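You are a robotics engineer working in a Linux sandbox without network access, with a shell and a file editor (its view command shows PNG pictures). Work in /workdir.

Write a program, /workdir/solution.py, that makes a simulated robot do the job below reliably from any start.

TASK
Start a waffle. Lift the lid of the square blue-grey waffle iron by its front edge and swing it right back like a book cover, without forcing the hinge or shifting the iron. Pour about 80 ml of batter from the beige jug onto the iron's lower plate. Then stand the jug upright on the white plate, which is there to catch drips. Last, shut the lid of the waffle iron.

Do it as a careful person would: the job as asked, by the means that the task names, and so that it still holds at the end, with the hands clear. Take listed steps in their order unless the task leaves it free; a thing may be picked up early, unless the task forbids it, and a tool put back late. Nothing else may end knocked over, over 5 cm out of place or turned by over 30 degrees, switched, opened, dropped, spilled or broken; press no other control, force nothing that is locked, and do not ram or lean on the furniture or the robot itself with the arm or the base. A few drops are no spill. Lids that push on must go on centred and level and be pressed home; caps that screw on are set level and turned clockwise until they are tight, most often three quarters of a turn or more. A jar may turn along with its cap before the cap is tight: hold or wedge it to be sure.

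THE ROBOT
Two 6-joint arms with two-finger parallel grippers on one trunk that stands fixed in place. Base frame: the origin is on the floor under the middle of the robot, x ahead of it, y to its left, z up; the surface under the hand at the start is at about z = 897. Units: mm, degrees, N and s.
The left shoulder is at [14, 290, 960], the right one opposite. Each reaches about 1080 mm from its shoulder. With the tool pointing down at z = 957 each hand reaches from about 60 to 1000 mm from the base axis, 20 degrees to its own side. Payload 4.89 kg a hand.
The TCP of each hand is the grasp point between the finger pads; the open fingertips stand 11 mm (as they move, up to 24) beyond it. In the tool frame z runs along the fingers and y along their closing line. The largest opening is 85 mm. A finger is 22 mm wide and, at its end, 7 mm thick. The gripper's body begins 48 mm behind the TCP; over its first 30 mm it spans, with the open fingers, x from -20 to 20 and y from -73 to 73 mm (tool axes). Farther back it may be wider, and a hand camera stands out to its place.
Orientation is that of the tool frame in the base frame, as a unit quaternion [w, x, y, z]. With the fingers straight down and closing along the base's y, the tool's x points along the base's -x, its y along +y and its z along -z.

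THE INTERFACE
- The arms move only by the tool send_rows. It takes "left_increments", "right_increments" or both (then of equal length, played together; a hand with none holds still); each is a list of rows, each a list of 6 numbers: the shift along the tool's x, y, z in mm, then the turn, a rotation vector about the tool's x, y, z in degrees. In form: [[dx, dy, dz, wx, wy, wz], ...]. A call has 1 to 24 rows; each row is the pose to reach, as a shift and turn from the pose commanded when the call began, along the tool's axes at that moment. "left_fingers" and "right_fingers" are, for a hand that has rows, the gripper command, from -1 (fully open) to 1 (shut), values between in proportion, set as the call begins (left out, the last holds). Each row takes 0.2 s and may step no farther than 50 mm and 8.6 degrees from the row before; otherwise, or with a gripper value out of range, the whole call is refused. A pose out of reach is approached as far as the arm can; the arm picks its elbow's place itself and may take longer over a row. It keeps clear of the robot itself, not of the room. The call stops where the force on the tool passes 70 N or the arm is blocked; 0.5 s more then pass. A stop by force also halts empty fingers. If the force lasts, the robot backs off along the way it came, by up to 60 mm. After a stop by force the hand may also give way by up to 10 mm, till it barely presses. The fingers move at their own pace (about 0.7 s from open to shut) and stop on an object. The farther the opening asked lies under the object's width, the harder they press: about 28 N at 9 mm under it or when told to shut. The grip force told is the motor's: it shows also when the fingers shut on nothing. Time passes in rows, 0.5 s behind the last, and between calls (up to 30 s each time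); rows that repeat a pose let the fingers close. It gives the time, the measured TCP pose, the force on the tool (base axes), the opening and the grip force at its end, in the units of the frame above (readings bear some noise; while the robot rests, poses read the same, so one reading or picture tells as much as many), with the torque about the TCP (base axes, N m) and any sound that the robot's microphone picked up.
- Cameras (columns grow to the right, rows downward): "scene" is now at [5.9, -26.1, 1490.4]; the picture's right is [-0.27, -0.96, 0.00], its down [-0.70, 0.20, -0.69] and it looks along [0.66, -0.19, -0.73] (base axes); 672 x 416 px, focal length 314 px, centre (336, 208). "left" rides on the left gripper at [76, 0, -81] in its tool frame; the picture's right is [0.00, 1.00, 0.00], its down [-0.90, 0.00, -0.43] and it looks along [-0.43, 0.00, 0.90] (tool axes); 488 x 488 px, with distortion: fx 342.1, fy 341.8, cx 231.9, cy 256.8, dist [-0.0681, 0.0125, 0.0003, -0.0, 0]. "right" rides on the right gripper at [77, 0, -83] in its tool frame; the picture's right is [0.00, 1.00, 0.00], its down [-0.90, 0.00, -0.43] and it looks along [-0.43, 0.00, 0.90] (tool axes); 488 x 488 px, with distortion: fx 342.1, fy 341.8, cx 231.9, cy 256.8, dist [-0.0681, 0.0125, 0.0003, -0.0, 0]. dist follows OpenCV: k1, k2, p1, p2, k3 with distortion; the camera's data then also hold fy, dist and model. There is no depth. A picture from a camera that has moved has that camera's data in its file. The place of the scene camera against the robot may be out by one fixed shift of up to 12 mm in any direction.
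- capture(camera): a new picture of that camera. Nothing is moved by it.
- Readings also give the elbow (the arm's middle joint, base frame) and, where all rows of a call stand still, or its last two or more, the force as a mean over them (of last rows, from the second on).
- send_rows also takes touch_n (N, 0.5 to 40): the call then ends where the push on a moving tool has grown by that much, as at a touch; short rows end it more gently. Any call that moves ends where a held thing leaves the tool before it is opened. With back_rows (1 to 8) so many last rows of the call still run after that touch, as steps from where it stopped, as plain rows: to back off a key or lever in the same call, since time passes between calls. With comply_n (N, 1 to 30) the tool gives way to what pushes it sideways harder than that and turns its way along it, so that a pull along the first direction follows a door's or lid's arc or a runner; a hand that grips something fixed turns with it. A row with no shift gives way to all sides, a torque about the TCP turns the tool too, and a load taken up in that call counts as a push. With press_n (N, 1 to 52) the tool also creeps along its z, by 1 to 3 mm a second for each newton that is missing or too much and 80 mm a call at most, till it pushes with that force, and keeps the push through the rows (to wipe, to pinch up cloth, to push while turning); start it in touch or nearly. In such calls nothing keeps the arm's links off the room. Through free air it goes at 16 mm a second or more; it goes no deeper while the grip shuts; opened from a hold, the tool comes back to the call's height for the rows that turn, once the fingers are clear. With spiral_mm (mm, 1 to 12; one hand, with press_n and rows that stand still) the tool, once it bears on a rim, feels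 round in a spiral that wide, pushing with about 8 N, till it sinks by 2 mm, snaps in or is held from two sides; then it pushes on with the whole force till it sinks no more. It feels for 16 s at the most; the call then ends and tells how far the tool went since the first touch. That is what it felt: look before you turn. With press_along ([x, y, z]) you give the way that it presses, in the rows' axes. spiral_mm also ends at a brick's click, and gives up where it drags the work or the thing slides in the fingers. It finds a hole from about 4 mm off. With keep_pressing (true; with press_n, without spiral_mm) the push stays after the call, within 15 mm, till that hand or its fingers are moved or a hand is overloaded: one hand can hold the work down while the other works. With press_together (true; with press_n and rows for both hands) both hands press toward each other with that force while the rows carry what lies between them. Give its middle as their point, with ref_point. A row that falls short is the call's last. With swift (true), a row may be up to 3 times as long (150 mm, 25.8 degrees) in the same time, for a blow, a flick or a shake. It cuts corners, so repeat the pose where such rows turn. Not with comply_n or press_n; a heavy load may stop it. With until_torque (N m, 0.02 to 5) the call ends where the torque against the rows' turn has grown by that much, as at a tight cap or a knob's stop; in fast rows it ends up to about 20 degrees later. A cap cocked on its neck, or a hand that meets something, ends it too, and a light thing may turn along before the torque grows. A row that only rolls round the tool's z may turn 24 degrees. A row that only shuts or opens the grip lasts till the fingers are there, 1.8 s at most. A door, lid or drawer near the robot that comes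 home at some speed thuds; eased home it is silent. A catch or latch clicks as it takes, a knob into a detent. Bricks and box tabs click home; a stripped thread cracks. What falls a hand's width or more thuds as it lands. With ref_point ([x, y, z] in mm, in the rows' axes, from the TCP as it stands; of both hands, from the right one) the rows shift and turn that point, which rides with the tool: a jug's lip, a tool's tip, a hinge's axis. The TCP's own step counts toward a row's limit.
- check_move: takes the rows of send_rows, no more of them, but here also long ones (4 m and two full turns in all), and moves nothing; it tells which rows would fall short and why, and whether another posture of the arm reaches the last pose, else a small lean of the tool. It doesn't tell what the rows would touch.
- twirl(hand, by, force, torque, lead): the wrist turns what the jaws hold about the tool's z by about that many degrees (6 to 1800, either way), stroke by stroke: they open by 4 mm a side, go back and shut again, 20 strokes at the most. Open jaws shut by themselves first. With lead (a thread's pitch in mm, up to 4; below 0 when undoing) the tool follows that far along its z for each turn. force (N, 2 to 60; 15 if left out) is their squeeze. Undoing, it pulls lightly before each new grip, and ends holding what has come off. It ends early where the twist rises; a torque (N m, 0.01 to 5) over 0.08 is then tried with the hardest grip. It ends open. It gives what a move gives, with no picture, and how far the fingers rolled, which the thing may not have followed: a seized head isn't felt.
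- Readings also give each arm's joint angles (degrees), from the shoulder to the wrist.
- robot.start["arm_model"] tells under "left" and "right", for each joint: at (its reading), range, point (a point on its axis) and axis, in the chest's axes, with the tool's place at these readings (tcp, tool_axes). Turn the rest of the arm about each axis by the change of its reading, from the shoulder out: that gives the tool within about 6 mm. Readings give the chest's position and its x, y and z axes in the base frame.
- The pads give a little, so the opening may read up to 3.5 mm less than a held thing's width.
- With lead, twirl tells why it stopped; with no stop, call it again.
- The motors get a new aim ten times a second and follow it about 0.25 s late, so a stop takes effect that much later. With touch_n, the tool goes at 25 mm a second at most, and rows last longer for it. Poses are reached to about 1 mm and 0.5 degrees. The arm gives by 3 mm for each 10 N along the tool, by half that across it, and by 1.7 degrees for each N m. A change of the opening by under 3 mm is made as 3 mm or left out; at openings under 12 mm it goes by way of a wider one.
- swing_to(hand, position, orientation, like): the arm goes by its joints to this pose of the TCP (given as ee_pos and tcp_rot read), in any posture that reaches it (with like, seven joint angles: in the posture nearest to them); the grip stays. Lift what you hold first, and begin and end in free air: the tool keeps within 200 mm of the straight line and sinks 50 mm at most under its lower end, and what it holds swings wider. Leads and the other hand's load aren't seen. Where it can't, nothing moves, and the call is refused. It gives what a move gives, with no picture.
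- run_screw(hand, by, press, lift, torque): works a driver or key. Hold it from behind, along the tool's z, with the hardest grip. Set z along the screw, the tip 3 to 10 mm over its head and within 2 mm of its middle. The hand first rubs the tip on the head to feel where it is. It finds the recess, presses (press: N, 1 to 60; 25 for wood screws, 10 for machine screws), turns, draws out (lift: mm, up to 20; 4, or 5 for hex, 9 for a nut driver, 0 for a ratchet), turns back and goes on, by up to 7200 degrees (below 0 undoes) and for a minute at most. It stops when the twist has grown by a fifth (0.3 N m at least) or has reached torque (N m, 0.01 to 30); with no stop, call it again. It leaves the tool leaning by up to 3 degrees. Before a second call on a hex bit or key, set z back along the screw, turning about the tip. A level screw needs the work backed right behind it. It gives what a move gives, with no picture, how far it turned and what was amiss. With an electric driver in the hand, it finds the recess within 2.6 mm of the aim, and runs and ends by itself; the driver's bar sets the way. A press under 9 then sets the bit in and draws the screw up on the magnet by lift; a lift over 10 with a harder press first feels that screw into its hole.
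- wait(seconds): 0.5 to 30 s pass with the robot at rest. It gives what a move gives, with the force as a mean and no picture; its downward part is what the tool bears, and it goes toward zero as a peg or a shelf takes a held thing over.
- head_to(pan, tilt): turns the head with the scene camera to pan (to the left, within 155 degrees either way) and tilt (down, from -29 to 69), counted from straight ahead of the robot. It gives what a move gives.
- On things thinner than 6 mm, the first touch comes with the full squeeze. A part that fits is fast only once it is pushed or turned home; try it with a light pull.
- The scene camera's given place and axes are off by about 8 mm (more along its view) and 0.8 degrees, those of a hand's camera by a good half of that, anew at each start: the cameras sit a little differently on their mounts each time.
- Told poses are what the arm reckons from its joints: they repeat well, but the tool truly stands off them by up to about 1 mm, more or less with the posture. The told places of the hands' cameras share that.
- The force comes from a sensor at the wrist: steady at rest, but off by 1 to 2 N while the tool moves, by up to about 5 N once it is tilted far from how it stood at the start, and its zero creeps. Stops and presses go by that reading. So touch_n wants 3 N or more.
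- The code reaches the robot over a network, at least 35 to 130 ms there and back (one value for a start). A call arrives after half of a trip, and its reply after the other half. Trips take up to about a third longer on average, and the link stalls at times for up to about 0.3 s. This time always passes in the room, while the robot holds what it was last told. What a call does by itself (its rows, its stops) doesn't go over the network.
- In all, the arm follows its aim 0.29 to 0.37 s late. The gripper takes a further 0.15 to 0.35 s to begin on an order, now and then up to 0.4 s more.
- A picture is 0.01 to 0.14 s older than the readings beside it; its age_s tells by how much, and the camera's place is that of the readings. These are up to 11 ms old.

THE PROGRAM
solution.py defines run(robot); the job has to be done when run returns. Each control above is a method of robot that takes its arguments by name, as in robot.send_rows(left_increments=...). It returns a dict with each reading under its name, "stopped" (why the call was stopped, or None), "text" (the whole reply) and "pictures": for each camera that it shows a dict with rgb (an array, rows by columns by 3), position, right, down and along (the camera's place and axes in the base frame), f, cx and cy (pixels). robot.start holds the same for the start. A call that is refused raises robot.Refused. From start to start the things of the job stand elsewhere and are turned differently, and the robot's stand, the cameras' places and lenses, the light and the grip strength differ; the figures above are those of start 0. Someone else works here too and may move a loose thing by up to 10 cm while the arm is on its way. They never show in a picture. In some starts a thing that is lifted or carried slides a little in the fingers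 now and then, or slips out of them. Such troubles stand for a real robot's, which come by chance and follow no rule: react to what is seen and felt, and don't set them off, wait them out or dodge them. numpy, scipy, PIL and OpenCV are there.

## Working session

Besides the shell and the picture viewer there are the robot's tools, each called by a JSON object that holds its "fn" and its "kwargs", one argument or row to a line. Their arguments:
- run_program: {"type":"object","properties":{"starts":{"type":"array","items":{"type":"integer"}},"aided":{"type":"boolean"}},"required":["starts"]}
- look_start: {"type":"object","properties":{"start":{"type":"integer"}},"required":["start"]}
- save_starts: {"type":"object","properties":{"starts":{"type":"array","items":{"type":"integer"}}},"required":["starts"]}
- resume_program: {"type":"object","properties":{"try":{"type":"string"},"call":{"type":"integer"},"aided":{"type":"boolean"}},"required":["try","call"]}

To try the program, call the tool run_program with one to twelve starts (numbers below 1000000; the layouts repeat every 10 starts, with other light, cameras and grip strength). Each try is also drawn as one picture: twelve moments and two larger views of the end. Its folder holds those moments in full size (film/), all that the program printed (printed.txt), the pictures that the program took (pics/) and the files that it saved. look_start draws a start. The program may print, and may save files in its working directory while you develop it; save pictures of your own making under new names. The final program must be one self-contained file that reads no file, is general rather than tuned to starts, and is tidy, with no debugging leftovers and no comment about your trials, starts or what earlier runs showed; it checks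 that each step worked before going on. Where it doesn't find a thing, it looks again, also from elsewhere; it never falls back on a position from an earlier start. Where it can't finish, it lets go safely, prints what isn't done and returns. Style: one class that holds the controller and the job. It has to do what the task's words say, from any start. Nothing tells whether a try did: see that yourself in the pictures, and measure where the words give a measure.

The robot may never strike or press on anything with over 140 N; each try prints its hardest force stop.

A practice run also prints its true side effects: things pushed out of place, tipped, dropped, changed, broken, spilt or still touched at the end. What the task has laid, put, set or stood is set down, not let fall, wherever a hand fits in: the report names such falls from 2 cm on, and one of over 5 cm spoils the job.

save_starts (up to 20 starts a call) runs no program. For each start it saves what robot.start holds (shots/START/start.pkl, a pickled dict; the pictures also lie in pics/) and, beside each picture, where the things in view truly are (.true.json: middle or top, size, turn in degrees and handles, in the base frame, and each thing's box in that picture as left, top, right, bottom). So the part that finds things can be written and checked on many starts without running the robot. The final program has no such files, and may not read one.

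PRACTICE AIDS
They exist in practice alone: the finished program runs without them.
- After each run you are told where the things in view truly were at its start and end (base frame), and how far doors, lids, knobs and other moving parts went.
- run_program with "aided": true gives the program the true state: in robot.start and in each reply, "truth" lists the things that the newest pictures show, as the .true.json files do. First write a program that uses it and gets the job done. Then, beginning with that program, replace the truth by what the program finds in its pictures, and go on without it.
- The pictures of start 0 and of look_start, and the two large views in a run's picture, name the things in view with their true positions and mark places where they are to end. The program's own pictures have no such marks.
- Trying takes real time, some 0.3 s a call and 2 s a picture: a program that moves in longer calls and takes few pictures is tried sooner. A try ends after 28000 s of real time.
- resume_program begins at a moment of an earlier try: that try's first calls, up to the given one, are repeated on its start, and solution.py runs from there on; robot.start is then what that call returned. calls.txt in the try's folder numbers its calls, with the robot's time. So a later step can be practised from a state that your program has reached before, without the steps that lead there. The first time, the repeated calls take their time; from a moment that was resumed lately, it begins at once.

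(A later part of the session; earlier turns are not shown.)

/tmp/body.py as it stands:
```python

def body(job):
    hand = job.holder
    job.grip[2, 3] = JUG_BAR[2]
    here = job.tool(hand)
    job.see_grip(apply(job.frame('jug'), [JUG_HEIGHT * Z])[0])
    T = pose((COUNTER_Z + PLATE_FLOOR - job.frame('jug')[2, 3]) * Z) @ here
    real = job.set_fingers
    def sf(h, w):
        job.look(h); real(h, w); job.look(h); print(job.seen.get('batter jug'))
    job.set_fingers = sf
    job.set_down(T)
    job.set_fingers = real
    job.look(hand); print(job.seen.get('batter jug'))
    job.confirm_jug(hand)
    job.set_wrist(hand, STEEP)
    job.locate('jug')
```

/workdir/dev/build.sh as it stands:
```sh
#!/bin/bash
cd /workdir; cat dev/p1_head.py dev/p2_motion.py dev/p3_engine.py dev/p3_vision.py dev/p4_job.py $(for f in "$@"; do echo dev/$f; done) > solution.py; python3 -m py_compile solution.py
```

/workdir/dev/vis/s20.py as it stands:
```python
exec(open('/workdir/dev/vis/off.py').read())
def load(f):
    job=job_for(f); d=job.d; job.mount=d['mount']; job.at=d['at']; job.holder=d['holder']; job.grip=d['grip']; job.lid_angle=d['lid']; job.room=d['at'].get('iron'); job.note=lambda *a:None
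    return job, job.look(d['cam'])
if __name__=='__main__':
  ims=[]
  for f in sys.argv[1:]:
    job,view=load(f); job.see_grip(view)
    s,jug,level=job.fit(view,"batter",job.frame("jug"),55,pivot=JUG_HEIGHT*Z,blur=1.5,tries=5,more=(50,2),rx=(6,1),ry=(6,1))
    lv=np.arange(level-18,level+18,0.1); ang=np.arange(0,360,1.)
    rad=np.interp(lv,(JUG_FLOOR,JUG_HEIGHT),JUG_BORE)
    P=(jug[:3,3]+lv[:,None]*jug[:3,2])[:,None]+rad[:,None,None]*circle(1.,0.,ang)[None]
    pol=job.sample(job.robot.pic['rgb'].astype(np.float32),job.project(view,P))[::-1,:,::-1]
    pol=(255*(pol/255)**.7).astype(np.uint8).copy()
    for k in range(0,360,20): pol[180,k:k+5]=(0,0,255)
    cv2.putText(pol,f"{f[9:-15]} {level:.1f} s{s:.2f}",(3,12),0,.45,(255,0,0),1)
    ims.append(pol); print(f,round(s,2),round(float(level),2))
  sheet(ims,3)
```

```bash
cd /workdir; cat dev/p4_job.py; cat dev/p5_debug.py; cat dev/mk.py
```

```text
    # ------------------------------------------------------------------ the lid

    def lid_path(self, style, angles):
        """Tool poses that hold the lid's bar at these lid angles. The round bar turns between the pads."""
        shut_pitch, skew, camera_side, along = style
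        angles = np.asarray(angles, float)
        pitch = np.interp(angles, (15, 75), (shut_pitch, 32))
        bar = swung(LID_HINGE, Y, angles) @ np.r_[LID_BAR + along * Y, 1]
        rotation = turn(Y, pitch) @ turn(Z, skew) @ pointing(0, 0) @ turn(Z, 90 * camera_side)
        return self.at["iron"] @ pose(bar[..., :3], rotation) @ pose(-3 * Z)

    def plan_lid(self):
        """The hand and the style of grip that swing the lid with most room to spare."""
        best = (-np.inf, -np.inf, None, None)
        for hand in HANDS:
            for style in product((35, 48, 60, 72, 84), (0, 25, -25), (1, -1), (0, 15, -15)):
                cost = 0.4 * (style[0] - 35) + 0.2 * abs(style[1]) + 0.2 * abs(style[3])
                if 30 - cost <= best[0]:
                    continue
                arc = self.lid_path(style, np.linspace(0, LID_OPEN, 11))
                path = np.vstack([arc[:1] @ pose(-70 * Z), arc, arc[-1:] @ pose(-70 * Z)])
                free = self.clearance(hand, path, 40, ("lid", "iron"), other=self.park_pose(self.other(hand)))
                if min(free, 30) - cost > best[0]:
                    best = (min(free, 30) - cost, free, hand, style)
        if best[1] < 0:
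            raise RuntimeError("the lid's handle cannot be reached")
        return best[2:]

    def take_lid(self):
        """Close a hand on the lid's bar. Returns the hand, the style of its grip and its force reading without load."""
        for attempt in range(4):
            hand, style = self.plan_lid()
            self.park(self.other(hand))
            self.travel(hand, self.lid_path(style, self.lid_angle) @ pose(-70 * Z), width=42)
            if self.confirm_lid(hand) or attempt > 0:
                goal = self.lid_path(style, self.lid_angle)
                self.drive(hand, straight(self.tool(hand), goal @ pose(-45 * Z), 15)[1:])
                if not self.follow(hand, straight(self.tool(hand), goal, 5)[1:], touch_n=6):
                    self.pause(0.5)
                    zero = self.force(hand)
                    self.set_fingers(hand, 0)
                    if 11 < self.width(hand) < 20:
                        return hand, style, zero
                self.back_off(hand, 42)
            self.locate("iron")
        raise RuntimeError("the lid's handle could not be gripped")

    def back_off(self, hand, width, distance=70):
        """Open the fingers and draw them straight back."""
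        self.set_fingers(hand, width)
        here = self.tool(hand)
        self.follow(hand, straight(here, here @ pose(-distance * Z), 10)[1:])

    def force(self, hand):
        return np.array(self.state.get(hand + "_mean force", self.state[hand + "_contact_force"]), float)

    def lead_lid(self, hand, style, end, zero):
        """Lead the gripped lid to an angle in short arcs, giving way to any pull towards or away from the hinge."""
        axes, offset = self.at["iron"][:3, :3], np.zeros(3)
        marks = np.linspace(self.lid_angle, end, int(abs(end - self.lid_angle) / 6) + 2)
        for start, stop in zip(marks, marks[1:]):
            radial = axes @ turn(Y, start) @ unit(LID_BAR - LID_HINGE)
            force = self.force(hand) - zero
            self.dbg_arc(hand, start, force, radial, offset)
            if np.linalg.norm(force) > 25 or self.width(hand) < 8:
                return None
            change = np.clip(0.18 * (force @ radial), -2, 2) * radial + 0.1 * (force @ axes[:, 1]) * axes[:, 1]
            shares = np.array([0.2, 0.4, 0.6, 0.8, 1, 1, 1])
            path = pose(offset + shares[:, None] * change) @ self.lid_path(style, start + shares * (stop - start))
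            offset += change
            if self.follow(hand, path, bound=True):
                return None
            self.lid_angle = stop
        return offset

    def swing_lid(self, opening):
        """Open or shut the lid, and see that it stays so."""
        for _ in range(3):
            hand, style, zero = self.take_lid()
            near, end = (94.0, 98.0) if opening else (5.0, -4.0)
            offset = self.lead_lid(hand, style, near, zero)
            if offset is not None:
                creep = np.linspace(near, end, 25)[1:]
                self.follow(hand, pose(offset) @ self.lid_path(style, creep), bound=True, touch_n=4)
                self.lid_angle = max(end, 0.0)
            self.back_off(hand, 34)
            if not self.confirm_lid(hand):
                self.locate("iron")
            if self.lid_angle > 95 if opening else self.lid_angle < 1.5:
                return
        raise RuntimeError(f"the lid stands at {self.lid_angle:.0f} degrees")

    # ------------------------------------------------------------------ planning for the jug

    @staticmethod
    def handle_grip(side, slant):
        """Tool pose in the jug's frame: level, from one side, with the handle's upper bar lying on the lower pad.

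        The pads thus bear the jug's weight and moment without relying on friction."""
        rotation = turn(Y, -JUG_BAR_SLOPE) @ pointing(side * (90 - slant), 0) @ turn(Z, 90 * side)
        return pose(JUG_BAR, rotation) @ pose(-2 * Z)

    @staticmethod
    def upright(grip, position, azimuth):
        """Jug poses, upright at a position and turned so that the hand that holds it points towards an azimuth."""
        return pose(position, turn(Z, np.asarray(azimuth) - heading(grip[:3, 2])))

    @staticmethod
    def raised(T, grip):
        """A tool pose lifted so that the jug is at carrying height."""
        return pose((COUNTER_Z + CARRY_HEIGHT - (T @ np.linalg.inv(grip))[2, 3]) * Z) @ T

    def carry_path(self, grip, start, goal, rows=None):
        """Tool poses that carry the jug, upright and with a soft start and end, between two tool poses."""
        a, b = (T @ np.linalg.inv(grip) for T in (start, goal))
        azimuths = heading(start[:3, 2]), heading(goal[:3, 2])
        if rows is None:
            rows = int(max(gap(a, b)[0] / 15, abs(azimuths[1] - azimuths[0]) / 4, gap(start, goal)[0] / 18)) + 4
        s = eased(rows)
        position = a[:3, 3] + s[:, None] * (b[:3, 3] - a[:3, 3])
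        return self.upright(grip, position, azimuths[0] + s * (azimuths[1] - azimuths[0])) @ grip

    def pour_path(self, grip, azimuth, tilts):
        """Tool poses that tilt the jug, with its lip just short of the pan's middle and its handle at one height."""
        facing = self.upright(grip, np.zeros(3), azimuth)[:3, :3]
        rotation = facing @ turn(Y, np.atleast_1d(tilts))
        height = CARRY_HEIGHT + JUG_BAR[2] + rotation[:, 2] @ (JUG_LIP - JUG_BAR)
        lip = self.at["iron"][:3, 3] - 10 * facing[:, 0] + height[:, None] * Z
        return pose(lip, rotation) @ pose(-JUG_LIP) @ grip

    def room_to_carry(self, hand, path, grip, touching=()):
        """The clearance for a level hand along a path, with the other hand parked."""
        return self.clearance(hand, path, 28, touching, grip, self.park_pose(self.other(hand), STEEP), LEVEL)

    def plan_pour(self, hand, grip, start):
        """The best (merit, hand azimuth) for pouring, coming from a tool pose."""
        options = []
        for azimuth in range(-80, 81, 10):
            tilting = self.pour_path(grip, azimuth, np.linspace(0, 72, 7))
            path = np.vstack([self.carry_path(grip, start, tilting[0], 6), tilting])
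            free = self.room_to_carry(hand, path, grip, ("iron",))
            options.append((min(free, 35) - 0.02 * abs(azimuth - heading(start[:3, 2])), azimuth))
        return max(options)

    def plan_standing(self, hand, grip, start, spots, touching):
        """The best (clearance, tool pose) with the jug standing on one of some spots, coming from a tool pose."""
        options = []
        for spot, azimuth in product(spots, range(-90, 91, 15)):
            jug = self.upright(grip, spot, azimuth)
            T = jug @ grip
            path = np.vstack([self.carry_path(grip, start, self.raised(T, grip), 5), [T]])
            free = min(self.room_to_carry(hand, path, grip, touching),
                       self.room_to_carry(hand, T @ pose(-70 * Z), None, ("jug",)))
            room_at_lid = np.linalg.norm(apply(jug, [JUG_BAR]) - apply(self.at["iron"], [LID_BAR - 60 * X]))
            merit = min(free, 20) + 0.05 * min(room_at_lid, 150) - 0.02 * sum(gap(start, T))
            options.append((merit, free, T))
        return max(options, key=lambda option: option[0])[1:]

    def plan_placing(self, hand, grip, start):
        """As plan_standing, for the plate: its middle, or a little beyond if that is close to the lid's handle."""
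        middle = self.at["plate"][:3, 3] + PLATE_FLOOR * Z
        away = (middle - apply(self.at["iron"], [LID_BAR])[0]) * (1, 1, 0)
        spot = middle + np.clip(0.4 * (150 - np.linalg.norm(away)), 0, 12) * unit(away)
        return self.plan_standing(hand, grip, start, [spot], ("counter", "plate"))

    def plan_jug(self, jug):
        """The best (merit, hand, grip) for picking the jug up, pouring from it and putting it on the plate."""
        best = (0.0, None, None)
        for slant, side, hand in product((0, 10, -10), (1, -1), HANDS):
            grip, cost = self.handle_grip(side, slant), 1.2 * abs(slant)
            T = jug @ grip
            before, lifted = T @ pose(-70 * Z), self.raised(T, grip)
            free = min(self.room_to_carry(hand, [pose(90 * Z) @ before, before, T, lifted], None, ("jug",)) + 10, 35)
            if free - cost > best[0]:
                free = min(free, self.plan_pour(hand, grip, lifted)[0])
            if free - cost > best[0]:
                free = min(free, self.plan_placing(hand, grip, lifted)[0] + 10)
            if free - cost > best[0]:
                best = (free - cost, hand, grip)
        return best

    def plan_turning(self):
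        """A hand and the tool poses with which it turns the standing jug to where its handle is easy to take."""
        jug, best = self.at["jug"], (0.0, None, None)
        for angle in sorted(range(-180, 181, 15), key=abs)[1:]:
            cost = 0.05 * abs(angle)
            if 25 - cost <= best[0]:
                break
            turning = jug @ pose(rotation=turn(Z, np.linspace(0, angle, abs(angle) // 3 + 1)))
            merit = min(self.plan_jug(turning[-1])[0], 25)
            for hand, roll in product(HANDS, (0, 180)):
                grip = pose(JUG_BAR - 4 * X, pointing(roll, 90))
                path = turning @ grip
                way = np.vstack([pose(70 * Z) @ path[:1], path[::5], pose(70 * Z) @ path[-1:]])
                free = self.clearance(hand, way, 34, ("counter",), grip, self.park_pose(self.other(hand), STEEP), STEEP)
                if min(merit, free + 10) - cost > best[0]:
                    best = (min(merit, free + 10) - cost, hand, path)
        return best[1:]

    def plan_gauging(self):
        """A tool pose for holding the jug, over the plate if possible, and one for looking straight into it."""
        hand, start = self.holder, self.aim[self.holder]
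        spots = [self.at["plate"][:3, 3], *apply(self.room, [(-235, 0, 0), (-235, -100, 0)])] + CARRY_HEIGHT * Z
        best = (0.0, None, None)
        for (rank, spot), azimuth in product(enumerate(spots), (0, 30, -30, 60, -60)):
            cost = 5 * rank + 0.02 * abs(azimuth - heading(start[:3, 2]))
            if 25 - cost <= best[0]:
                continue
            T = self.upright(self.grip, spot, azimuth) @ self.grip
            free = min(25, self.room_to_carry(hand, self.carry_path(self.grip, start, T, 5), self.grip),
                       self.plan_pour(hand, self.grip, T)[0])
            if free - cost > best[0]:
                room, _, view = self.viewpoint([self.other(hand)], spot + JUG_HEIGHT * Z, (165,), (103.5,),
                                               (0, 30, -30, 60, -60, 90, -90, 120, -120, 150, -150), other=T)
                if min(free, room) - cost > best[0]:
                    best = (min(free, room) - cost, T, view)
        if best[1] is None:
            raise RuntimeError("there is no place to look into the jug")
        return best[1:]

    # ------------------------------------------------------------------ handling the jug

    def make_ready(self, hand, wrist_sign):
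        """Put one hand's wrist in a posture, and the other hand out of its way."""
        self.set_wrist(self.other(hand), STEEP)
        self.park(self.other(hand))
        self.set_wrist(hand, wrist_sign)

    def feel_way(self, hand, goal, mm=4.0):
        """Move straight to a pose in short rows, stopping at a light touch. True if nothing was met."""
        return not self.follow(hand, straight(self.tool(hand), goal, mm)[1:], touch_n=4.5)

    def grip_handle(self, hand, goal, opening):
        """Move straight in and close on the jug's handle. False, with the hand drawn back, if it is not there."""
        if self.feel_way(hand, goal):
            self.set_fingers(hand, 0)
            if FLAT_GRIP[0] < self.width(hand) < FLAT_GRIP[1]:
                return True
        self.back_off(hand, opening)
        return False

    def turn_jug(self, hand, path):
        """Turn the standing jug on the spot, by its handle from above."""
        self.make_ready(hand, STEEP)
        self.travel(hand, path[0] @ pose(-70 * Z), width=34)
        if self.grip_handle(hand, path[0], 34):
            self.follow(hand, path[1:], bound=True)
            self.back_off(hand, 34)

    def take_jug(self):
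        """Grip the jug by its handle and lift it."""
        for attempt in range(7):
            self.locate("jug")
            merit, hand, grip = self.plan_jug(self.at["jug"])
            turner, turning = self.plan_turning() if merit < 5 else (None, None)
            if turner:
                self.turn_jug(turner, turning)
                continue
            if not hand:
                break
            self.make_ready(hand, LEVEL)
            before = self.at["jug"] @ grip @ pose(-70 * Z)
            self.travel(hand, pose(90 * Z) @ before, width=28)
            if (self.feel_way(hand, before) and (self.confirm_jug(hand) or attempt > 2)
                    and self.grip_handle(hand, self.at["jug"] @ grip, 28)):
                self.holder, self.grip = hand, grip
                self.carry(straight(self.aim[hand], pose(15 * Z) @ self.aim[hand], 3)[1:])
                return self.bring(self.raised(self.aim[hand], grip))
            self.drive(hand, straight(self.tool(hand), pose(90 * Z) @ before, 15)[1:])
        raise RuntimeError("the jug's handle could not be gripped")

    def check_width(self):
        """Feel that the handle's bar still lies flat between the pads."""
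        if not FLAT_GRIP[0] < self.width(self.holder) < FLAT_GRIP[1]:
            raise InterruptedError

    def carry(self, path):
        """Follow a path with the jug, feeling on the way that it stays in the fingers."""
        for first in range(0, len(path), 12):
            try:
                self.drive(self.holder, path[first:first + 12], bound=first > 0)
            finally:
                self.check_width()

    def bring(self, goal):
        self.carry(self.carry_path(self.grip, self.aim[self.holder], goal))

    def set_down(self, standing):
        """Lower the jug till it touches, ease it upright on the lower finger, and draw the fingers off its handle."""
        hand, jug = self.holder, standing @ np.linalg.inv(self.grip)
        self.feel_way(hand, pose(-12 * Z) @ standing, 1.2)
        self.dbg_land(standing)
        arc = jug @ swung(JUG_TOE, Y, np.arange(0, 51)) @ np.r_[self.grip[:3, 3], 1]
        back = [arc[0, k] - np.interp(self.tool(hand)[2, 3], arc[:, 2], arc[:, k]) for k in range(3)]
        self.at["jug"], self.holder = pose(np.multiply(back, (1, 1, 0))) @ jug, None
        self.set_fingers(hand, 34)
        self.feel_way(hand, pose(back) @ self.tool(hand), 2)
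        self.back_off(hand, 34)

    def set_aside(self):
        """Stand the jug on a free spot of the counter, however it sits in the fingers.

        A jug that has slid hangs forward from the handle's bend, which spreads the fingers."""
        hand = self.holder
        self.pause(0.5)
        if self.width(hand) < 5:
            self.at["jug"], self.holder = on_counter(*self.frame("jug")[:2, 3]), None
            return self.back_off(hand, 28)
        slid, here = np.interp(self.width(hand), (13.5, 17), (0, 1)), self.tool(hand)
        self.grip = pose(slid * (JUG_BEND - JUG_BAR)) @ swung(JUG_BAR, Y, -25 * slid) @ self.grip
        level = self.upright(self.grip, np.zeros(3), heading(here[:3, 2])) @ self.grip
        self.drive(hand, straight(here, self.raised(pose(here[:3, 3], level[:3, :3]), self.grip), 8, 3)[1:])
        spots = apply(self.room, list(product((-260, -210), range(-330, 100, 60), (0,))))
        free, T = self.plan_standing(hand, self.grip, self.aim[hand], spots, ("counter",))
        if free < 0:
            raise RuntimeError("there is no room to put the jug down")
        for goal in (self.raised(T, self.grip), pose(75 * Z) @ T):
            self.drive(hand, self.carry_path(self.grip, self.aim[hand], goal))
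        self.set_down(T)

    def with_jug(self, task):
        """Do a task with the jug in hand. If it slides in the fingers, put it down, grip it anew and go on."""
        for _ in range(8):
            try:
                if not self.holder:
                    self.take_jug()
                return task()
            except InterruptedError:
                print("The jug slid in the fingers.")
                self.set_aside()
        raise RuntimeError("the jug does not stay in the fingers")

    # ------------------------------------------------------------------ pouring

    def gauge(self):
        """Show the jug to the other hand's camera. Returns the ml in it and renews the knowledge of the grip."""
        watcher, (place, view) = self.other(self.holder), self.plan_gauging()
        self.bring(place)
        self.travel(watcher, view, width=85)
        levels = []
        try:
            for height in (0, 12, 24, 36, 48):
                self.follow(watcher, straight(self.tool(watcher), pose(height * Z) @ view, 12)[1:])
                level = self.read_level(watcher)
                levels += [] if level is None else [level]
                if len(levels) > 2 or len(levels) == 2 and np.ptp(levels) < 1:
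                    break
        finally:
            self.park(watcher)
        if not levels:
            raise RuntimeError("the batter's level cannot be read")
        return self.volume_below(np.median(levels))

    @staticmethod
    def volume_below(level):
        """The ml in the upright jug at a level above its foot."""
        low, high = np.interp((JUG_FLOOR, level), (JUG_FLOOR, JUG_HEIGHT), JUG_BORE)
        return np.pi * (level - JUG_FLOOR) * (low * low + low * high + high * high) / 3000

    @staticmethod
    def tilt_that_keeps(volume):
        """The tilt at which just this many ml stay behind the lip."""
        tilts = np.arange(88.0, 0, -0.5)
        z = np.linspace(JUG_FLOOR, JUG_HEIGHT, 200)
        radius = np.interp(z, (JUG_FLOOR, JUG_HEIGHT), JUG_BORE)
        shore = np.clip((JUG_LIP[0] - (JUG_LIP[2] - z) / np.tan(np.radians(tilts))[:, None]) / radius, -1, 1)
        area = radius ** 2 * (np.arccos(shore) - shore * np.sqrt(1 - shore ** 2))
        return float(np.interp(volume, area.mean(1) * (JUG_HEIGHT - JUG_FLOOR) / 1000, tilts))

    def pour_once(self, onset, tilt):
        """Tilt the jug over the pan, slowly from where the batter reaches the lip, let it run, and right the jug."""
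        hand, dry = self.holder, min(onset, tilt) - 10
        if not FIRM_DEPTH[0] < apply(np.linalg.inv(self.grip), [JUG_BEND])[0, 2] < FIRM_DEPTH[1]:
            raise InterruptedError
        merit, azimuth = self.plan_pour(hand, self.grip, self.aim[hand])
        if merit < 0:
            raise RuntimeError("the pan cannot be reached with the jug")
        self.bring(self.pour_path(self.grip, azimuth, 0)[0])
        self.carry(self.pour_path(self.grip, azimuth, dry * eased(12)))
        try:
            aim = dry
            for share in (0.4, 0.7, 1, 1, 1, 1):
                last, aim = aim, dry + share * (tilt - dry) - np.interp(self.width(hand), *JUG_SAG)
                self.carry(self.pour_path(self.grip, azimuth, np.linspace(last, aim, 9)[1:]))
            self.dbg_pour(onset, tilt)
        finally:
            self.drive(hand, self.pour_path(self.grip, azimuth, lean(self.frame("jug")) - 25 * eased(10)))
        self.check_width()
        self.carry(self.pour_path(self.grip, azimuth, (aim - 25) * (1 - eased(12))))

    def pour(self):
        """Pour the portion in a first, short helping and then the rest, gauging the jug in between."""
        left = self.gauge()
        self.full = self.full or left
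        self.inspect_iron(0)
        self.park(self.other(self.holder))
        share, excess = 0.55, 0.65
        for _ in range(6):
            missing = PORTION_ML - (self.full - left)
            if missing < 8:
                return print(f"Poured {self.full - left:.0f} ml.")
            tilt = self.tilt_that_keeps(left - share * missing) + excess
            self.pour_once(self.tilt_that_keeps(left), tilt)
            before, left = left, self.gauge()
            print(f"   poured {self.full - left:.0f} of {self.full:.0f}; excess {tilt - self.tilt_that_keeps(left):.2f}")
            share = 1.0 if before - left > 5 else share
            excess += np.clip((tilt - self.tilt_that_keeps(left) - excess) / 2, -2, 1.5)
        raise RuntimeError(f"only {self.full - left:.0f} ml came out")

    # ------------------------------------------------------------------ the job

    def lower_onto_plate(self):
        """Hold the jug over the plate, see that the plate is there, and set the jug down."""
        hand = self.holder
        for _ in range(4):
            free, T = self.plan_placing(hand, self.grip, self.aim[hand])
            if free < 0:
                break
            self.bring(self.raised(T, self.grip))
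            self.bring(pose(70 * Z) @ T)
            plate, spot = self.at["plate"], T @ np.linalg.inv(self.grip)
            self.locate("plate")
            self.park(self.other(hand))
            shift = self.at["plate"][:3, 3] - plate[:3, 3]
            if np.linalg.norm(shift) < 25:
                T = self.upright(self.grip, spot[:3, 3] + shift, heading(T[:3, 2])) @ self.grip
                self.bring(pose(16 * Z) @ T)
                return self.set_down(T)
            self.bring(self.raised(T, self.grip))
        raise RuntimeError("the plate cannot be reached with the jug")

    def place_jug(self):
        """Stand the jug on the plate, and see that it stands there."""
        for _ in range(3):
            self.with_jug(self.lower_onto_plate)
            for hand in HANDS:
                self.set_wrist(hand, STEEP)
            self.locate("jug")
            self.locate("plate")
            if np.linalg.norm((self.at["jug"] - self.at["plate"])[:2, 3]) < 25:
                return
        raise RuntimeError("the jug does not stand on the plate")

    def withdraw(self):
        """Put down the jug if it is still held, and take the hands out of the way."""
        if self.holder:
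            self.set_aside()
        for hand in HANDS:
            if self.width(hand) < 25:
                self.back_off(hand, 34)
            self.park(hand)

    def run(self):
        steps = [("find the iron, the jug and the plate", self.survey),
                 ("open the lid", lambda: self.swing_lid(True)),
                 ("pour the batter", lambda: self.with_jug(self.pour)),
                 ("stand the jug on the plate", self.place_jug),
                 ("shut the lid", lambda: self.swing_lid(False))]
        try:
            while steps:
                steps[0][1]()
                print(round(self.state["t"]), "done:", steps[0][0])
                steps.pop(0)
        except (RuntimeError, self.robot.Refused) as trouble:
            print(f"Stopped, as {trouble}. Not done: {'; '.join(name for name, _ in steps)}.")
        try:
            self.withdraw()
        except (RuntimeError, self.robot.Refused) as trouble:
            print(f"Not done: taking the hands away ({trouble}).")


class Debug(WaffleJob):
    OBLIQUE = False
    count = 0
    seen = {}
    def look(self, camera):
        import pickle, inspect
        real = self.robot.capture
        class R:
            def capture(_, camera):
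                r = real(camera=camera); self.last = r; return r
        robot, self.robot = self.robot, R()
        view = WaffleJob.look(self, camera)
        self.robot = robot
        self.seen = {t['name']: t for t in self.last.get('truth') or []}
        self.count += 1
        tag = inspect.stack()[1].function
        pickle.dump({'pic': self.last['pictures'][camera], 'cam': camera, 'truth': self.last.get('truth'), 'tool': {h: self.tool(h) for h in HANDS},
                     'width': {h: self.width(h) for h in HANDS}, 'sign': {h: self.wrist_sign(h) for h in HANDS}, 'mount': dict(self.mount), 'at': dict(self.at),
                     'holder': self.holder, 'grip': self.grip, 'lid': self.lid_angle, 'state': {k: v for k, v in self.state.items() if 'force' in k or 'moment' in k}}, open(f'{self.count:02d}_{tag}.pkl', 'wb'))
        return view
    def note(self, what, support, T, extra):
        np.set_printoptions(precision=1, suppress=True, linewidth=200)
        out = ''
        j, l, p = [self.seen.get(n) for n in ('batter jug', 'waffle iron lid', 'side plate')]
        if 'iron' in what and l:
            out = f"err {T[:3, 3] - (l['pivot'][0] - 100, l['pivot'][1], 897)} yaw {heading(T[:3, 0]):.1f} lid true {l['now']}"
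        elif 'plate' in what and p:
            out = f"err {T[:2, 3] - p['centre'][:2]}"
        elif j and 'iron' not in what and 'plate' not in what:
            out = f"err {apply(T, [(-21, 0, 60)])[0] - j['centre']} yaw {(heading(np.cross(T[:3, 1], Z)) - j['yaw'] + 180) % 360 - 180:.1f} tilt {lean(T):.1f} true {j['tilt']}"
        elif not self.seen:
            out = f"at {T[:3, 3]} yaw {heading(np.cross(T[:3, 1], Z)):.1f} tilt {lean(T):.1f}"
        if self.holder:
            g = np.linalg.inv(T) @ self.tool(self.holder); side = np.sign(g[1, 2])
            d = np.linalg.inv(self.handle_grip(side, 0)) @ g
            if 'plate' not in what and 'iron' not in what: out += f" | grip {g[:3, 3] - JUG_BAR} {np.degrees(Rotation.from_matrix(g[:3,:3] @ self.handle_grip(side, 0)[:3,:3].T).as_rotvec())} w {self.width(self.holder)}"
        print(round(self.state['t']), what, round(float(support), 2), np.round(extra, 2).tolist(), out)
    def dbg_arc(self, hand, start, force, radial, offset):
        self.arc = max(getattr(self, 'arc', 0), np.linalg.norm(force)); self.arcs.append((round(start), round(force @ radial), round(force[1]), round(force @ np.cross(Y, radial))))
    def swing_lid(self, opening):
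        self.arc = 0; self.arcs = []
        WaffleJob.swing_lid(self, opening)
        print('   lid force', round(self.arc, 1), self.arcs if self.arc > 9 else '')
    def dbg_pour(self, onset, tilt):
        t = ''
        if self.robot.start.get('truth'):
            self.look(self.holder); t = self.seen.get('batter jug', {}).get('tilt')
        print('   onset', round(onset, 2), 'tilt', round(tilt, 2), 'true', t, 'width', self.width(self.holder))
    def dbg_land(self, standing):
        print('   landed', (self.state['stopped'] or '')[:20], (self.tool(self.holder) - standing)[:3, 3], self.width(self.holder))
    def check_width(self):
        w = self.width(self.holder)
        if w != getattr(self, 'w', None): print(round(self.state['t']), '   width', w)
        self.w = w
        WaffleJob.check_width(self)
    def feel_way(self, hand, goal, mm=4.0):
        r = WaffleJob.feel_way(self, hand, goal, mm)
        if not r and mm > 2: print(round(self.state['t']), '   TOUCHED', (np.linalg.inv(goal) @ self.tool(hand))[:3, 3], self.state[hand + '_contact_force'])
        return r
    def plan_jug(self, jug):
        r = WaffleJob.plan_jug(self, jug)
        if jug is self.at['jug']: print('   jug plan', round(r[0]), r[1], r[1] and (round(heading(r[2][:3, 2])), 'azimuth', round(heading((jug @ r[2])[:3, 2]))))
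        return r
    def plan_lid(self):
        r = WaffleJob.plan_lid(self); print('   lid plan', r); return r


def run(robot):
    Debug(robot).run()
"""mk.py pkl body.py : builds solution.py that restores the state saved in a pkl and runs body(job)"""
import sys,pickle,subprocess,numpy as np
d=pickle.load(open(sys.argv[1],'rb'))
def r(v):
    if isinstance(v,np.ndarray): return 'np.array(%r)'%v.tolist()
    if isinstance(v,dict): return '{'+','.join('%r:%s'%(k,r(x)) for k,x in v.items())+'}'
    return repr(v)
subprocess.run(['dev/build.sh','p5_debug.py'])
open('solution.py','a').write(open(sys.argv[2]).read()+f'''

def run(robot):
    np.set_printoptions(precision=1, suppress=True, linewidth=200)
    job = Debug(robot)
    job.mount, job.at, job.holder, job.grip, job.lid_angle = {r(d['mount'])}, {r(d['at'])}, {r(d['holder'])}, {r(d['grip'])}, {float(d['lid'])}
    job.room = job.at.get('iron')
    body(job)
''')
```

```bash
cd /workdir; ls runs/022_start119 runs/022_start119/*/ | head -100; cat runs/022_start119/printed.txt | cut -c1-220; 
```

```text
runs/022_start119:
01_calibrate.pkl
02_calibrate.pkl
03_overviews.pkl
04_inspect_iron.pkl
05_inspect_jug.pkl
06_inspect_plate.pkl
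07_confirm_lid.pkl
08_confirm_lid.pkl
09_inspect_jug.pkl
10_confirm_jug.pkl
11_inspect_jug.pkl
12_confirm_jug.pkl
13_read_level.pkl
14_see_grip.pkl
15_read_level.pkl
16_see_grip.pkl
17_inspect_iron.pkl
18_dbg_pour.pkl
19_inspect_jug.pkl
20_inspect_jug.pkl
21_overviews.pkl
22_overviews.pkl
23_overviews.pkl
24_overviews.pkl
25_overviews.pkl
26_overviews.pkl
calls.txt
film
film.png
pics
printed.txt
solution.py

runs/022_start119/film/:
00_0s.png
01_18s.png
02_45s.png
03_63s.png
04_87s.png
05_118s.png
06_144s.png
07_186s.png
08_224s.png
09_264s.png
10_310s.png
11_331s.png

runs/022_start119/pics/:
000_left.json
000_left.png
000_right.json
000_right.png
000_scene.json
000_scene.png
002_left.json
002_left.png
005_right.json
005_right.png
008_scene.json
008_scene.png
011_left.json
011_left.png
014_left.json
014_left.png
016_left.json
016_left.png
019_left.json
019_left.png
050_left.json
050_left.png
053_left.json
053_left.png
061_left.json
061_left.png
085_right.json
085_right.png
090_left.json
090_left.png
104_right.json
104_right.png
105_left.json
105_left.png
108_right.json
108_right.png
109_left.json
109_left.png
115_right.json
115_right.png
129_left.json
129_left.png
150_right.json
150_right.png
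153_right.json
153_right.png
156_scene.json
156_scene.png
158_scene.json
158_scene.png
160_scene.json
18 inspect iron 0.59 -0.03 err [1.  0.1 0.1] yaw 0.3 lid true -0.0
23 inspect jug 0.6 0.35 err [-0.4  0.6  0. ] yaw 0.3 tilt 0.0 true 0
26 inspect plate 0.91 0 err [0.7 0.7]
26 done: find the iron, the jug and the plate
   lid plan ('left', (35, 0, 1, 0))
32 confirm iron 0.54 -0.04 err [-0.7  0.1  0.3] yaw 0.2 lid true -0.0
82 confirm iron 0.81 97.58 err [-1.8 -1.1  0.5] yaw 0.2 lid true 97.2
   lid force 6.4 
82 done: open the lid
87 inspect jug 0.62 0.42 err [-0.5  0.8  0. ] yaw 0.6 tilt 0.0 true 0
   jug plan 34 left (90, 'azimuth', -39)
107 confirm jug 0.59 0 err [-1.5 -0.6  0.1] yaw -0.4 tilt 0.0 true 0
115    width 12.1
118    width 14.9
The jug slid in the fingers.
   landed stopped in row 17 (l [-0.3 -0.   1.7] 14.9
156 inspect jug 0.64 0.6 err [1.2 0.8 0.1] yaw 0.3 tilt 0.0 true 0
   jug plan 35 left (90, 'azimuth', -29)
172 confirm jug 0.59 0 err [-0.5 -0.5  0.2] yaw -0.1 tilt 0.0 true 0
180    width 12.1
183    width 11.5
197 see grip 0.67 -5.36 err [-0.   2.1 -1.4] yaw 0.9 tilt 0.2 true 2 | grip [ 2.6  4.1 -0. ] [-0.  -0.  -3.6] w 11.5
197 level 0.7 47.25 err [ 2.2  0.  -0.7] yaw -2.7 tilt 1.9 true 2 | grip [ 2.2 -0.3 -0.2] [-1.5  0.7 -0. ] w 11.5
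201 see grip 0.71 -5.5 err [ 0.2  2.3 -1.4] yaw 1.1 tilt 0.2 true 2 | grip [2.9 4.2 0. ] [-0.  -0.  -3.8] w 11.5
201 level 0.69 47.25 err [ 1.2  0.8 -0.6] yaw 0.9 tilt 1.9 true 2 | grip [ 2.6  3.5 -0.2] [-1.5  0.8 -3.7] w 11.5
215 inspect iron 0.76 96.77 err [4.2 0.8 1. ] yaw 0.2 lid true 97.2
240    width 11.2
   onset 54.67 tilt 58.48 true 58 width 11.2
250    width 15.2
The jug slid in the fingers.
   landed stopped in row 24 (l [ 0.2  0.  -4.8] 15.2
298 inspect jug 0.21 0.24 err [ 151.8 -761.9 -296.9] yaw 165.4 tilt 0.0 true 90
301 inspect jug 0.23 0.25 err [ 137.  -772.1 -295.9] yaw 118.2 tilt 0.0 true 89
Stopped, as the jug was not found. Not done: pour the batter; stand the jug on the plate; shut the lid.
```

View /workdir/runs/022_start119/film.png

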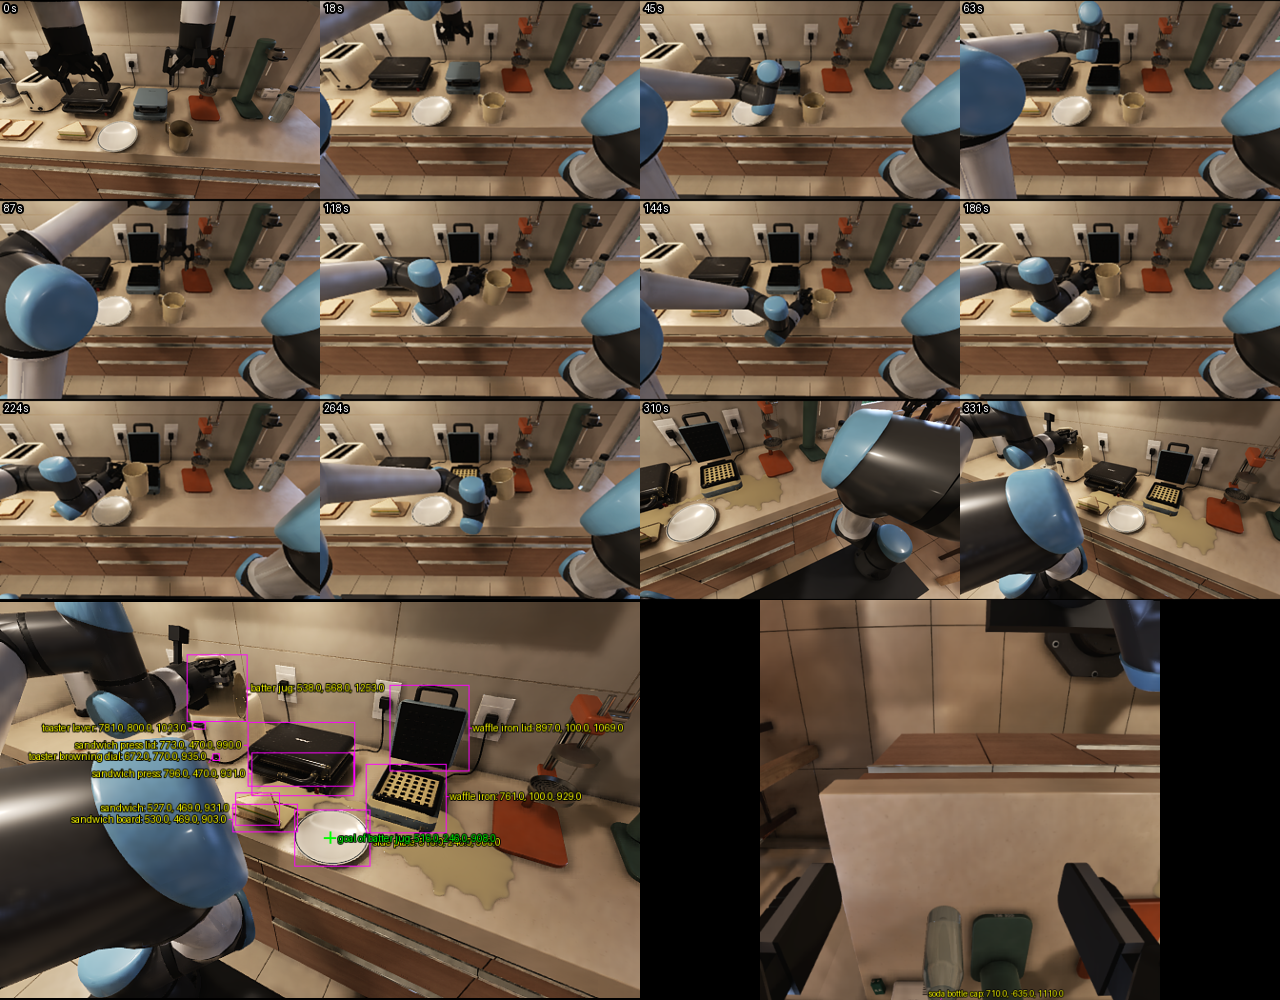

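```bash
cd /workdir; sed -n '62,86p;126,152p' runs/022_start119/calls.txt | cut -c1-260; cat dev/pk.py; cat dev/vis/s22.py
```

```text
62 146.1 s send_rows
63 151.0 s send_rows
64 156.3 s send_rows
65 156.3 s capture
66 162.1 s send_rows
67 166.8 s send_rows
68 172.0 s send_rows
69 172.1 s capture
70 176.6 s send_rows
71 178.2 s send_rows
72 179.9 s send_rows
73 182.8 s send_rows
74 186.1 s send_rows
75 188.0 s send_rows
76 193.7 s send_rows
77 194.5 s send_rows
78 195.4 s send_rows
79 197.4 s wait
80 197.5 s capture
81 197.8 s capture
82 199.3 s send_rows
83 201.4 s wait
84 201.4 s capture
85 201.7 s capture
86 207.7 s send_rows
126 309.8 s head_to
127 309.9 s capture
128 312.0 s head_to
129 312.0 s capture
130 316.9 s send_rows
131 316.9 s capture
132 319.4 s send_rows
133 319.4 s capture
134 323.3 s send_rows
135 323.3 s capture
136 329.4 s send_rows
137 330.7 s send_rows
import sys,pickle,cv2,numpy as np
# usage: pk.py cols scale files...   (! = rotate 180)
cols=int(sys.argv[1]); sc=float(sys.argv[2]); ims=[]
for f in sys.argv[3:]:
    rot=f.endswith('!'); f=f.rstrip('!')
    d=pickle.load(open(f,'rb')); i=d['pic']['rgb'][...,::-1]
    if rot: i=i[::-1,::-1]
    i=cv2.resize(np.ascontiguousarray(i),None,fx=sc,fy=sc,interpolation=cv2.INTER_CUBIC if sc>1 else cv2.INTER_AREA)
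    cv2.putText(i,f[5:-4],(3,12),0,0.4,(0,255,255),1); ims.append(i)
H=max(i.shape[0] for i in ims);W=max(i.shape[1] for i in ims)
M=np.zeros(((len(ims)+cols-1)//cols*H,cols*W,3),np.uint8)
for k,i in enumerate(ims): M[k//cols*H:k//cols*H+i.shape[0],k%cols*W:k%cols*W+i.shape[1]]=i
cv2.imwrite('/workdir/dev/v.png',M)
exec(open('/workdir/dev/vis/s20.py').read().split("if __name__")[0])
ims=[]
for f in sorted(glob.glob('runs/019*/*dbg_pour.pkl')+glob.glob('runs/020*/*dbg_pour.pkl')):
    job,view=load(f); t0=time.time()
    side=np.sign(job.grip[1,2]); slant=0
    tool=job.tool(job.holder)
    nominal=job.handle_grip(side,0)
    guess=tool@np.linalg.inv(nominal)
    s,jug,_=job.fit(view,"handle",guess,pivot=JUG_BAR,tries=4,x=(6,2),y=(24,2),ry=(9,1.5),z=2,rx=3,rz=10)
    s2,jug2,_=job.fit(view,"jug",jug,pivot=(-86,0,70),tries=3,x=1,y=2,ry=1,z=1,rx=2,rz=(14,2))
    dt=time.time()-t0
    j=[t for t in job.d['truth'] if t['name']=='batter jug'][0]
    out=f"{f[5:-13]} w {job.width(job.holder)} "
    for ss,J in ((s,jug),(s2,jug2)):
        D=np.linalg.inv(guess)@J; e=Rotation.from_matrix(D[:3,:3]).as_euler('xyz',degrees=True)
        out+=f"| {ss:.2f} bar {(apply(D,[JUG_BAR])[0]-JUG_BAR).round(1)} rot {e.round(1)} tilt {lean(J):.1f} cerr {((apply(J,[(-21,0,60)])[0]-j['centre'])@J[:3,:3]).round(1)}"
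    print(out,'true',j['tilt'],round(dt,2),flush=True)
    if any(k in f for k in sys.argv[1:]): ims.append(draw(job,view,job.parts('jug',jug2),'jug',sc=1.3)[300:])
if ims: sheet(ims,2)
```

```bash
cd /workdir; python3 dev/pk.py 3 1 runs/022_start119/{12_confirm_jug,14_see_grip,18_dbg_pour}.pkl; python3 -c "
import cv2,numpy as np
a=cv2.imread('dev/v.png'); b=cv2.imread('runs/022_start119/film/09_264s.png'); c=cv2.imread('runs/022_start119/film/05_118s.png'); print(a.shape,b.shape)
h=b.shape[0]; w=b.shape[1]
def crop(b): return cv2.resize(b[int(h*.2):int(h*.75), int(w*.35):int(w*.75)],(a.shape[1]//2,520),interpolation=cv2.INTER_CUBIC)
cv2.imwrite('dev/v1.png',np.vstack([a,np.hstack([crop(c),crop(b)])]))"
```

```text
(488, 1464, 3) (400, 640, 3)
```

View /workdir/dev/v1.png

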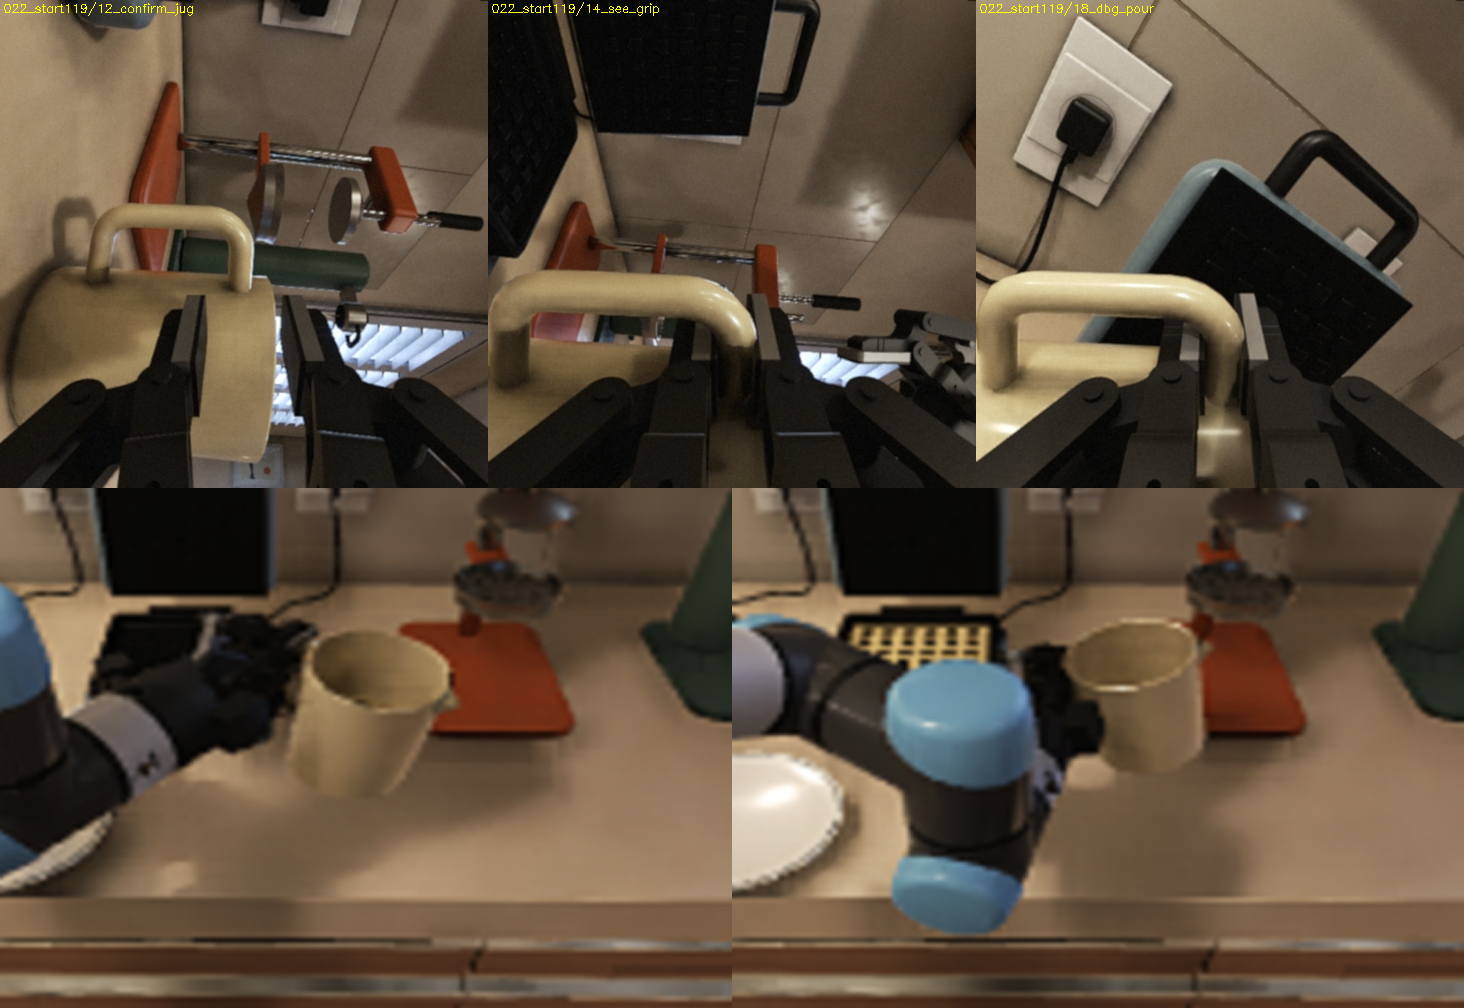

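```bash
cd /workdir; sed -n '87,126p' runs/022_start119/calls.txt | cut -c1-260; ls runs/022_start119/pics | tail -20; head -c 600 runs/022_start119/calls.txt
```

```text
87 208.5 s send_rows
88 214.3 s send_rows
89 215.4 s send_rows
90 215.4 s capture
91 223.7 s send_rows
92 224.8 s send_rows
93 227.9 s send_rows
94 230.1 s send_rows
95 233.2 s send_rows
96 235.5 s send_rows
97 237.9 s send_rows
98 240.2 s send_rows
99 242.5 s send_rows
100 244.7 s send_rows
101 247.0 s send_rows
102 247.1 s capture
103 249.8 s send_rows
104 250.8 s wait
105 254.7 s send_rows
106 260.7 s send_rows
107 261.8 s send_rows
108 263.9 s send_rows
109 269.4 s send_rows
110 274.8 s send_rows
111 280.1 s send_rows
112 281.9 s send_rows
113 282.8 s send_rows
114 284.1 s send_rows
115 286.3 s send_rows
116 291.7 s send_rows
117 297.2 s send_rows
118 298.0 s send_rows
119 298.1 s capture
120 299.6 s send_rows
121 301.0 s send_rows
122 301.1 s capture
123 306.9 s send_rows
124 307.9 s head_to
125 308.0 s capture
126 309.8 s head_to
115_right.json
115_right.png
129_left.json
129_left.png
150_right.json
150_right.png
153_right.json
153_right.png
156_scene.json
156_scene.png
158_scene.json
158_scene.png
160_scene.json
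160_scene.png
162_right.json
162_right.png
164_right.json
164_right.png
166_right.json
166_right.png
1 3.5 s send_rows
2 3.5 s capture
3 8.4 s send_rows
4 8.4 s capture
5 9.8 s send_rows
6 11.0 s head_to
7 11.0 s capture
8 18.2 s send_rows
9 18.3 s capture
10 23.3 s send_rows
11 23.3 s capture
12 26.5 s send_rows
13 26.6 s capture
14 31.8 s send_rows
15 31.8 s capture
16 33.2 s send_rows
17 35.7 s send_rows
18 36.7 s wait
19 38.6 s send_rows
20 40.7 s send_rows
21 42.7 s send_rows
22 44.8 s send_rows
23 46.9 s send_rows
24 48.9 s send_rows
25 51.0 s send_rows
26 53.1 s send_rows
27 55.1 s send_rows
28 57.2 s send_rows
29 59.3 s send_rows
30 61.4 s send_rows
31 63.5 s send_rows
32 65.5 s send_
```

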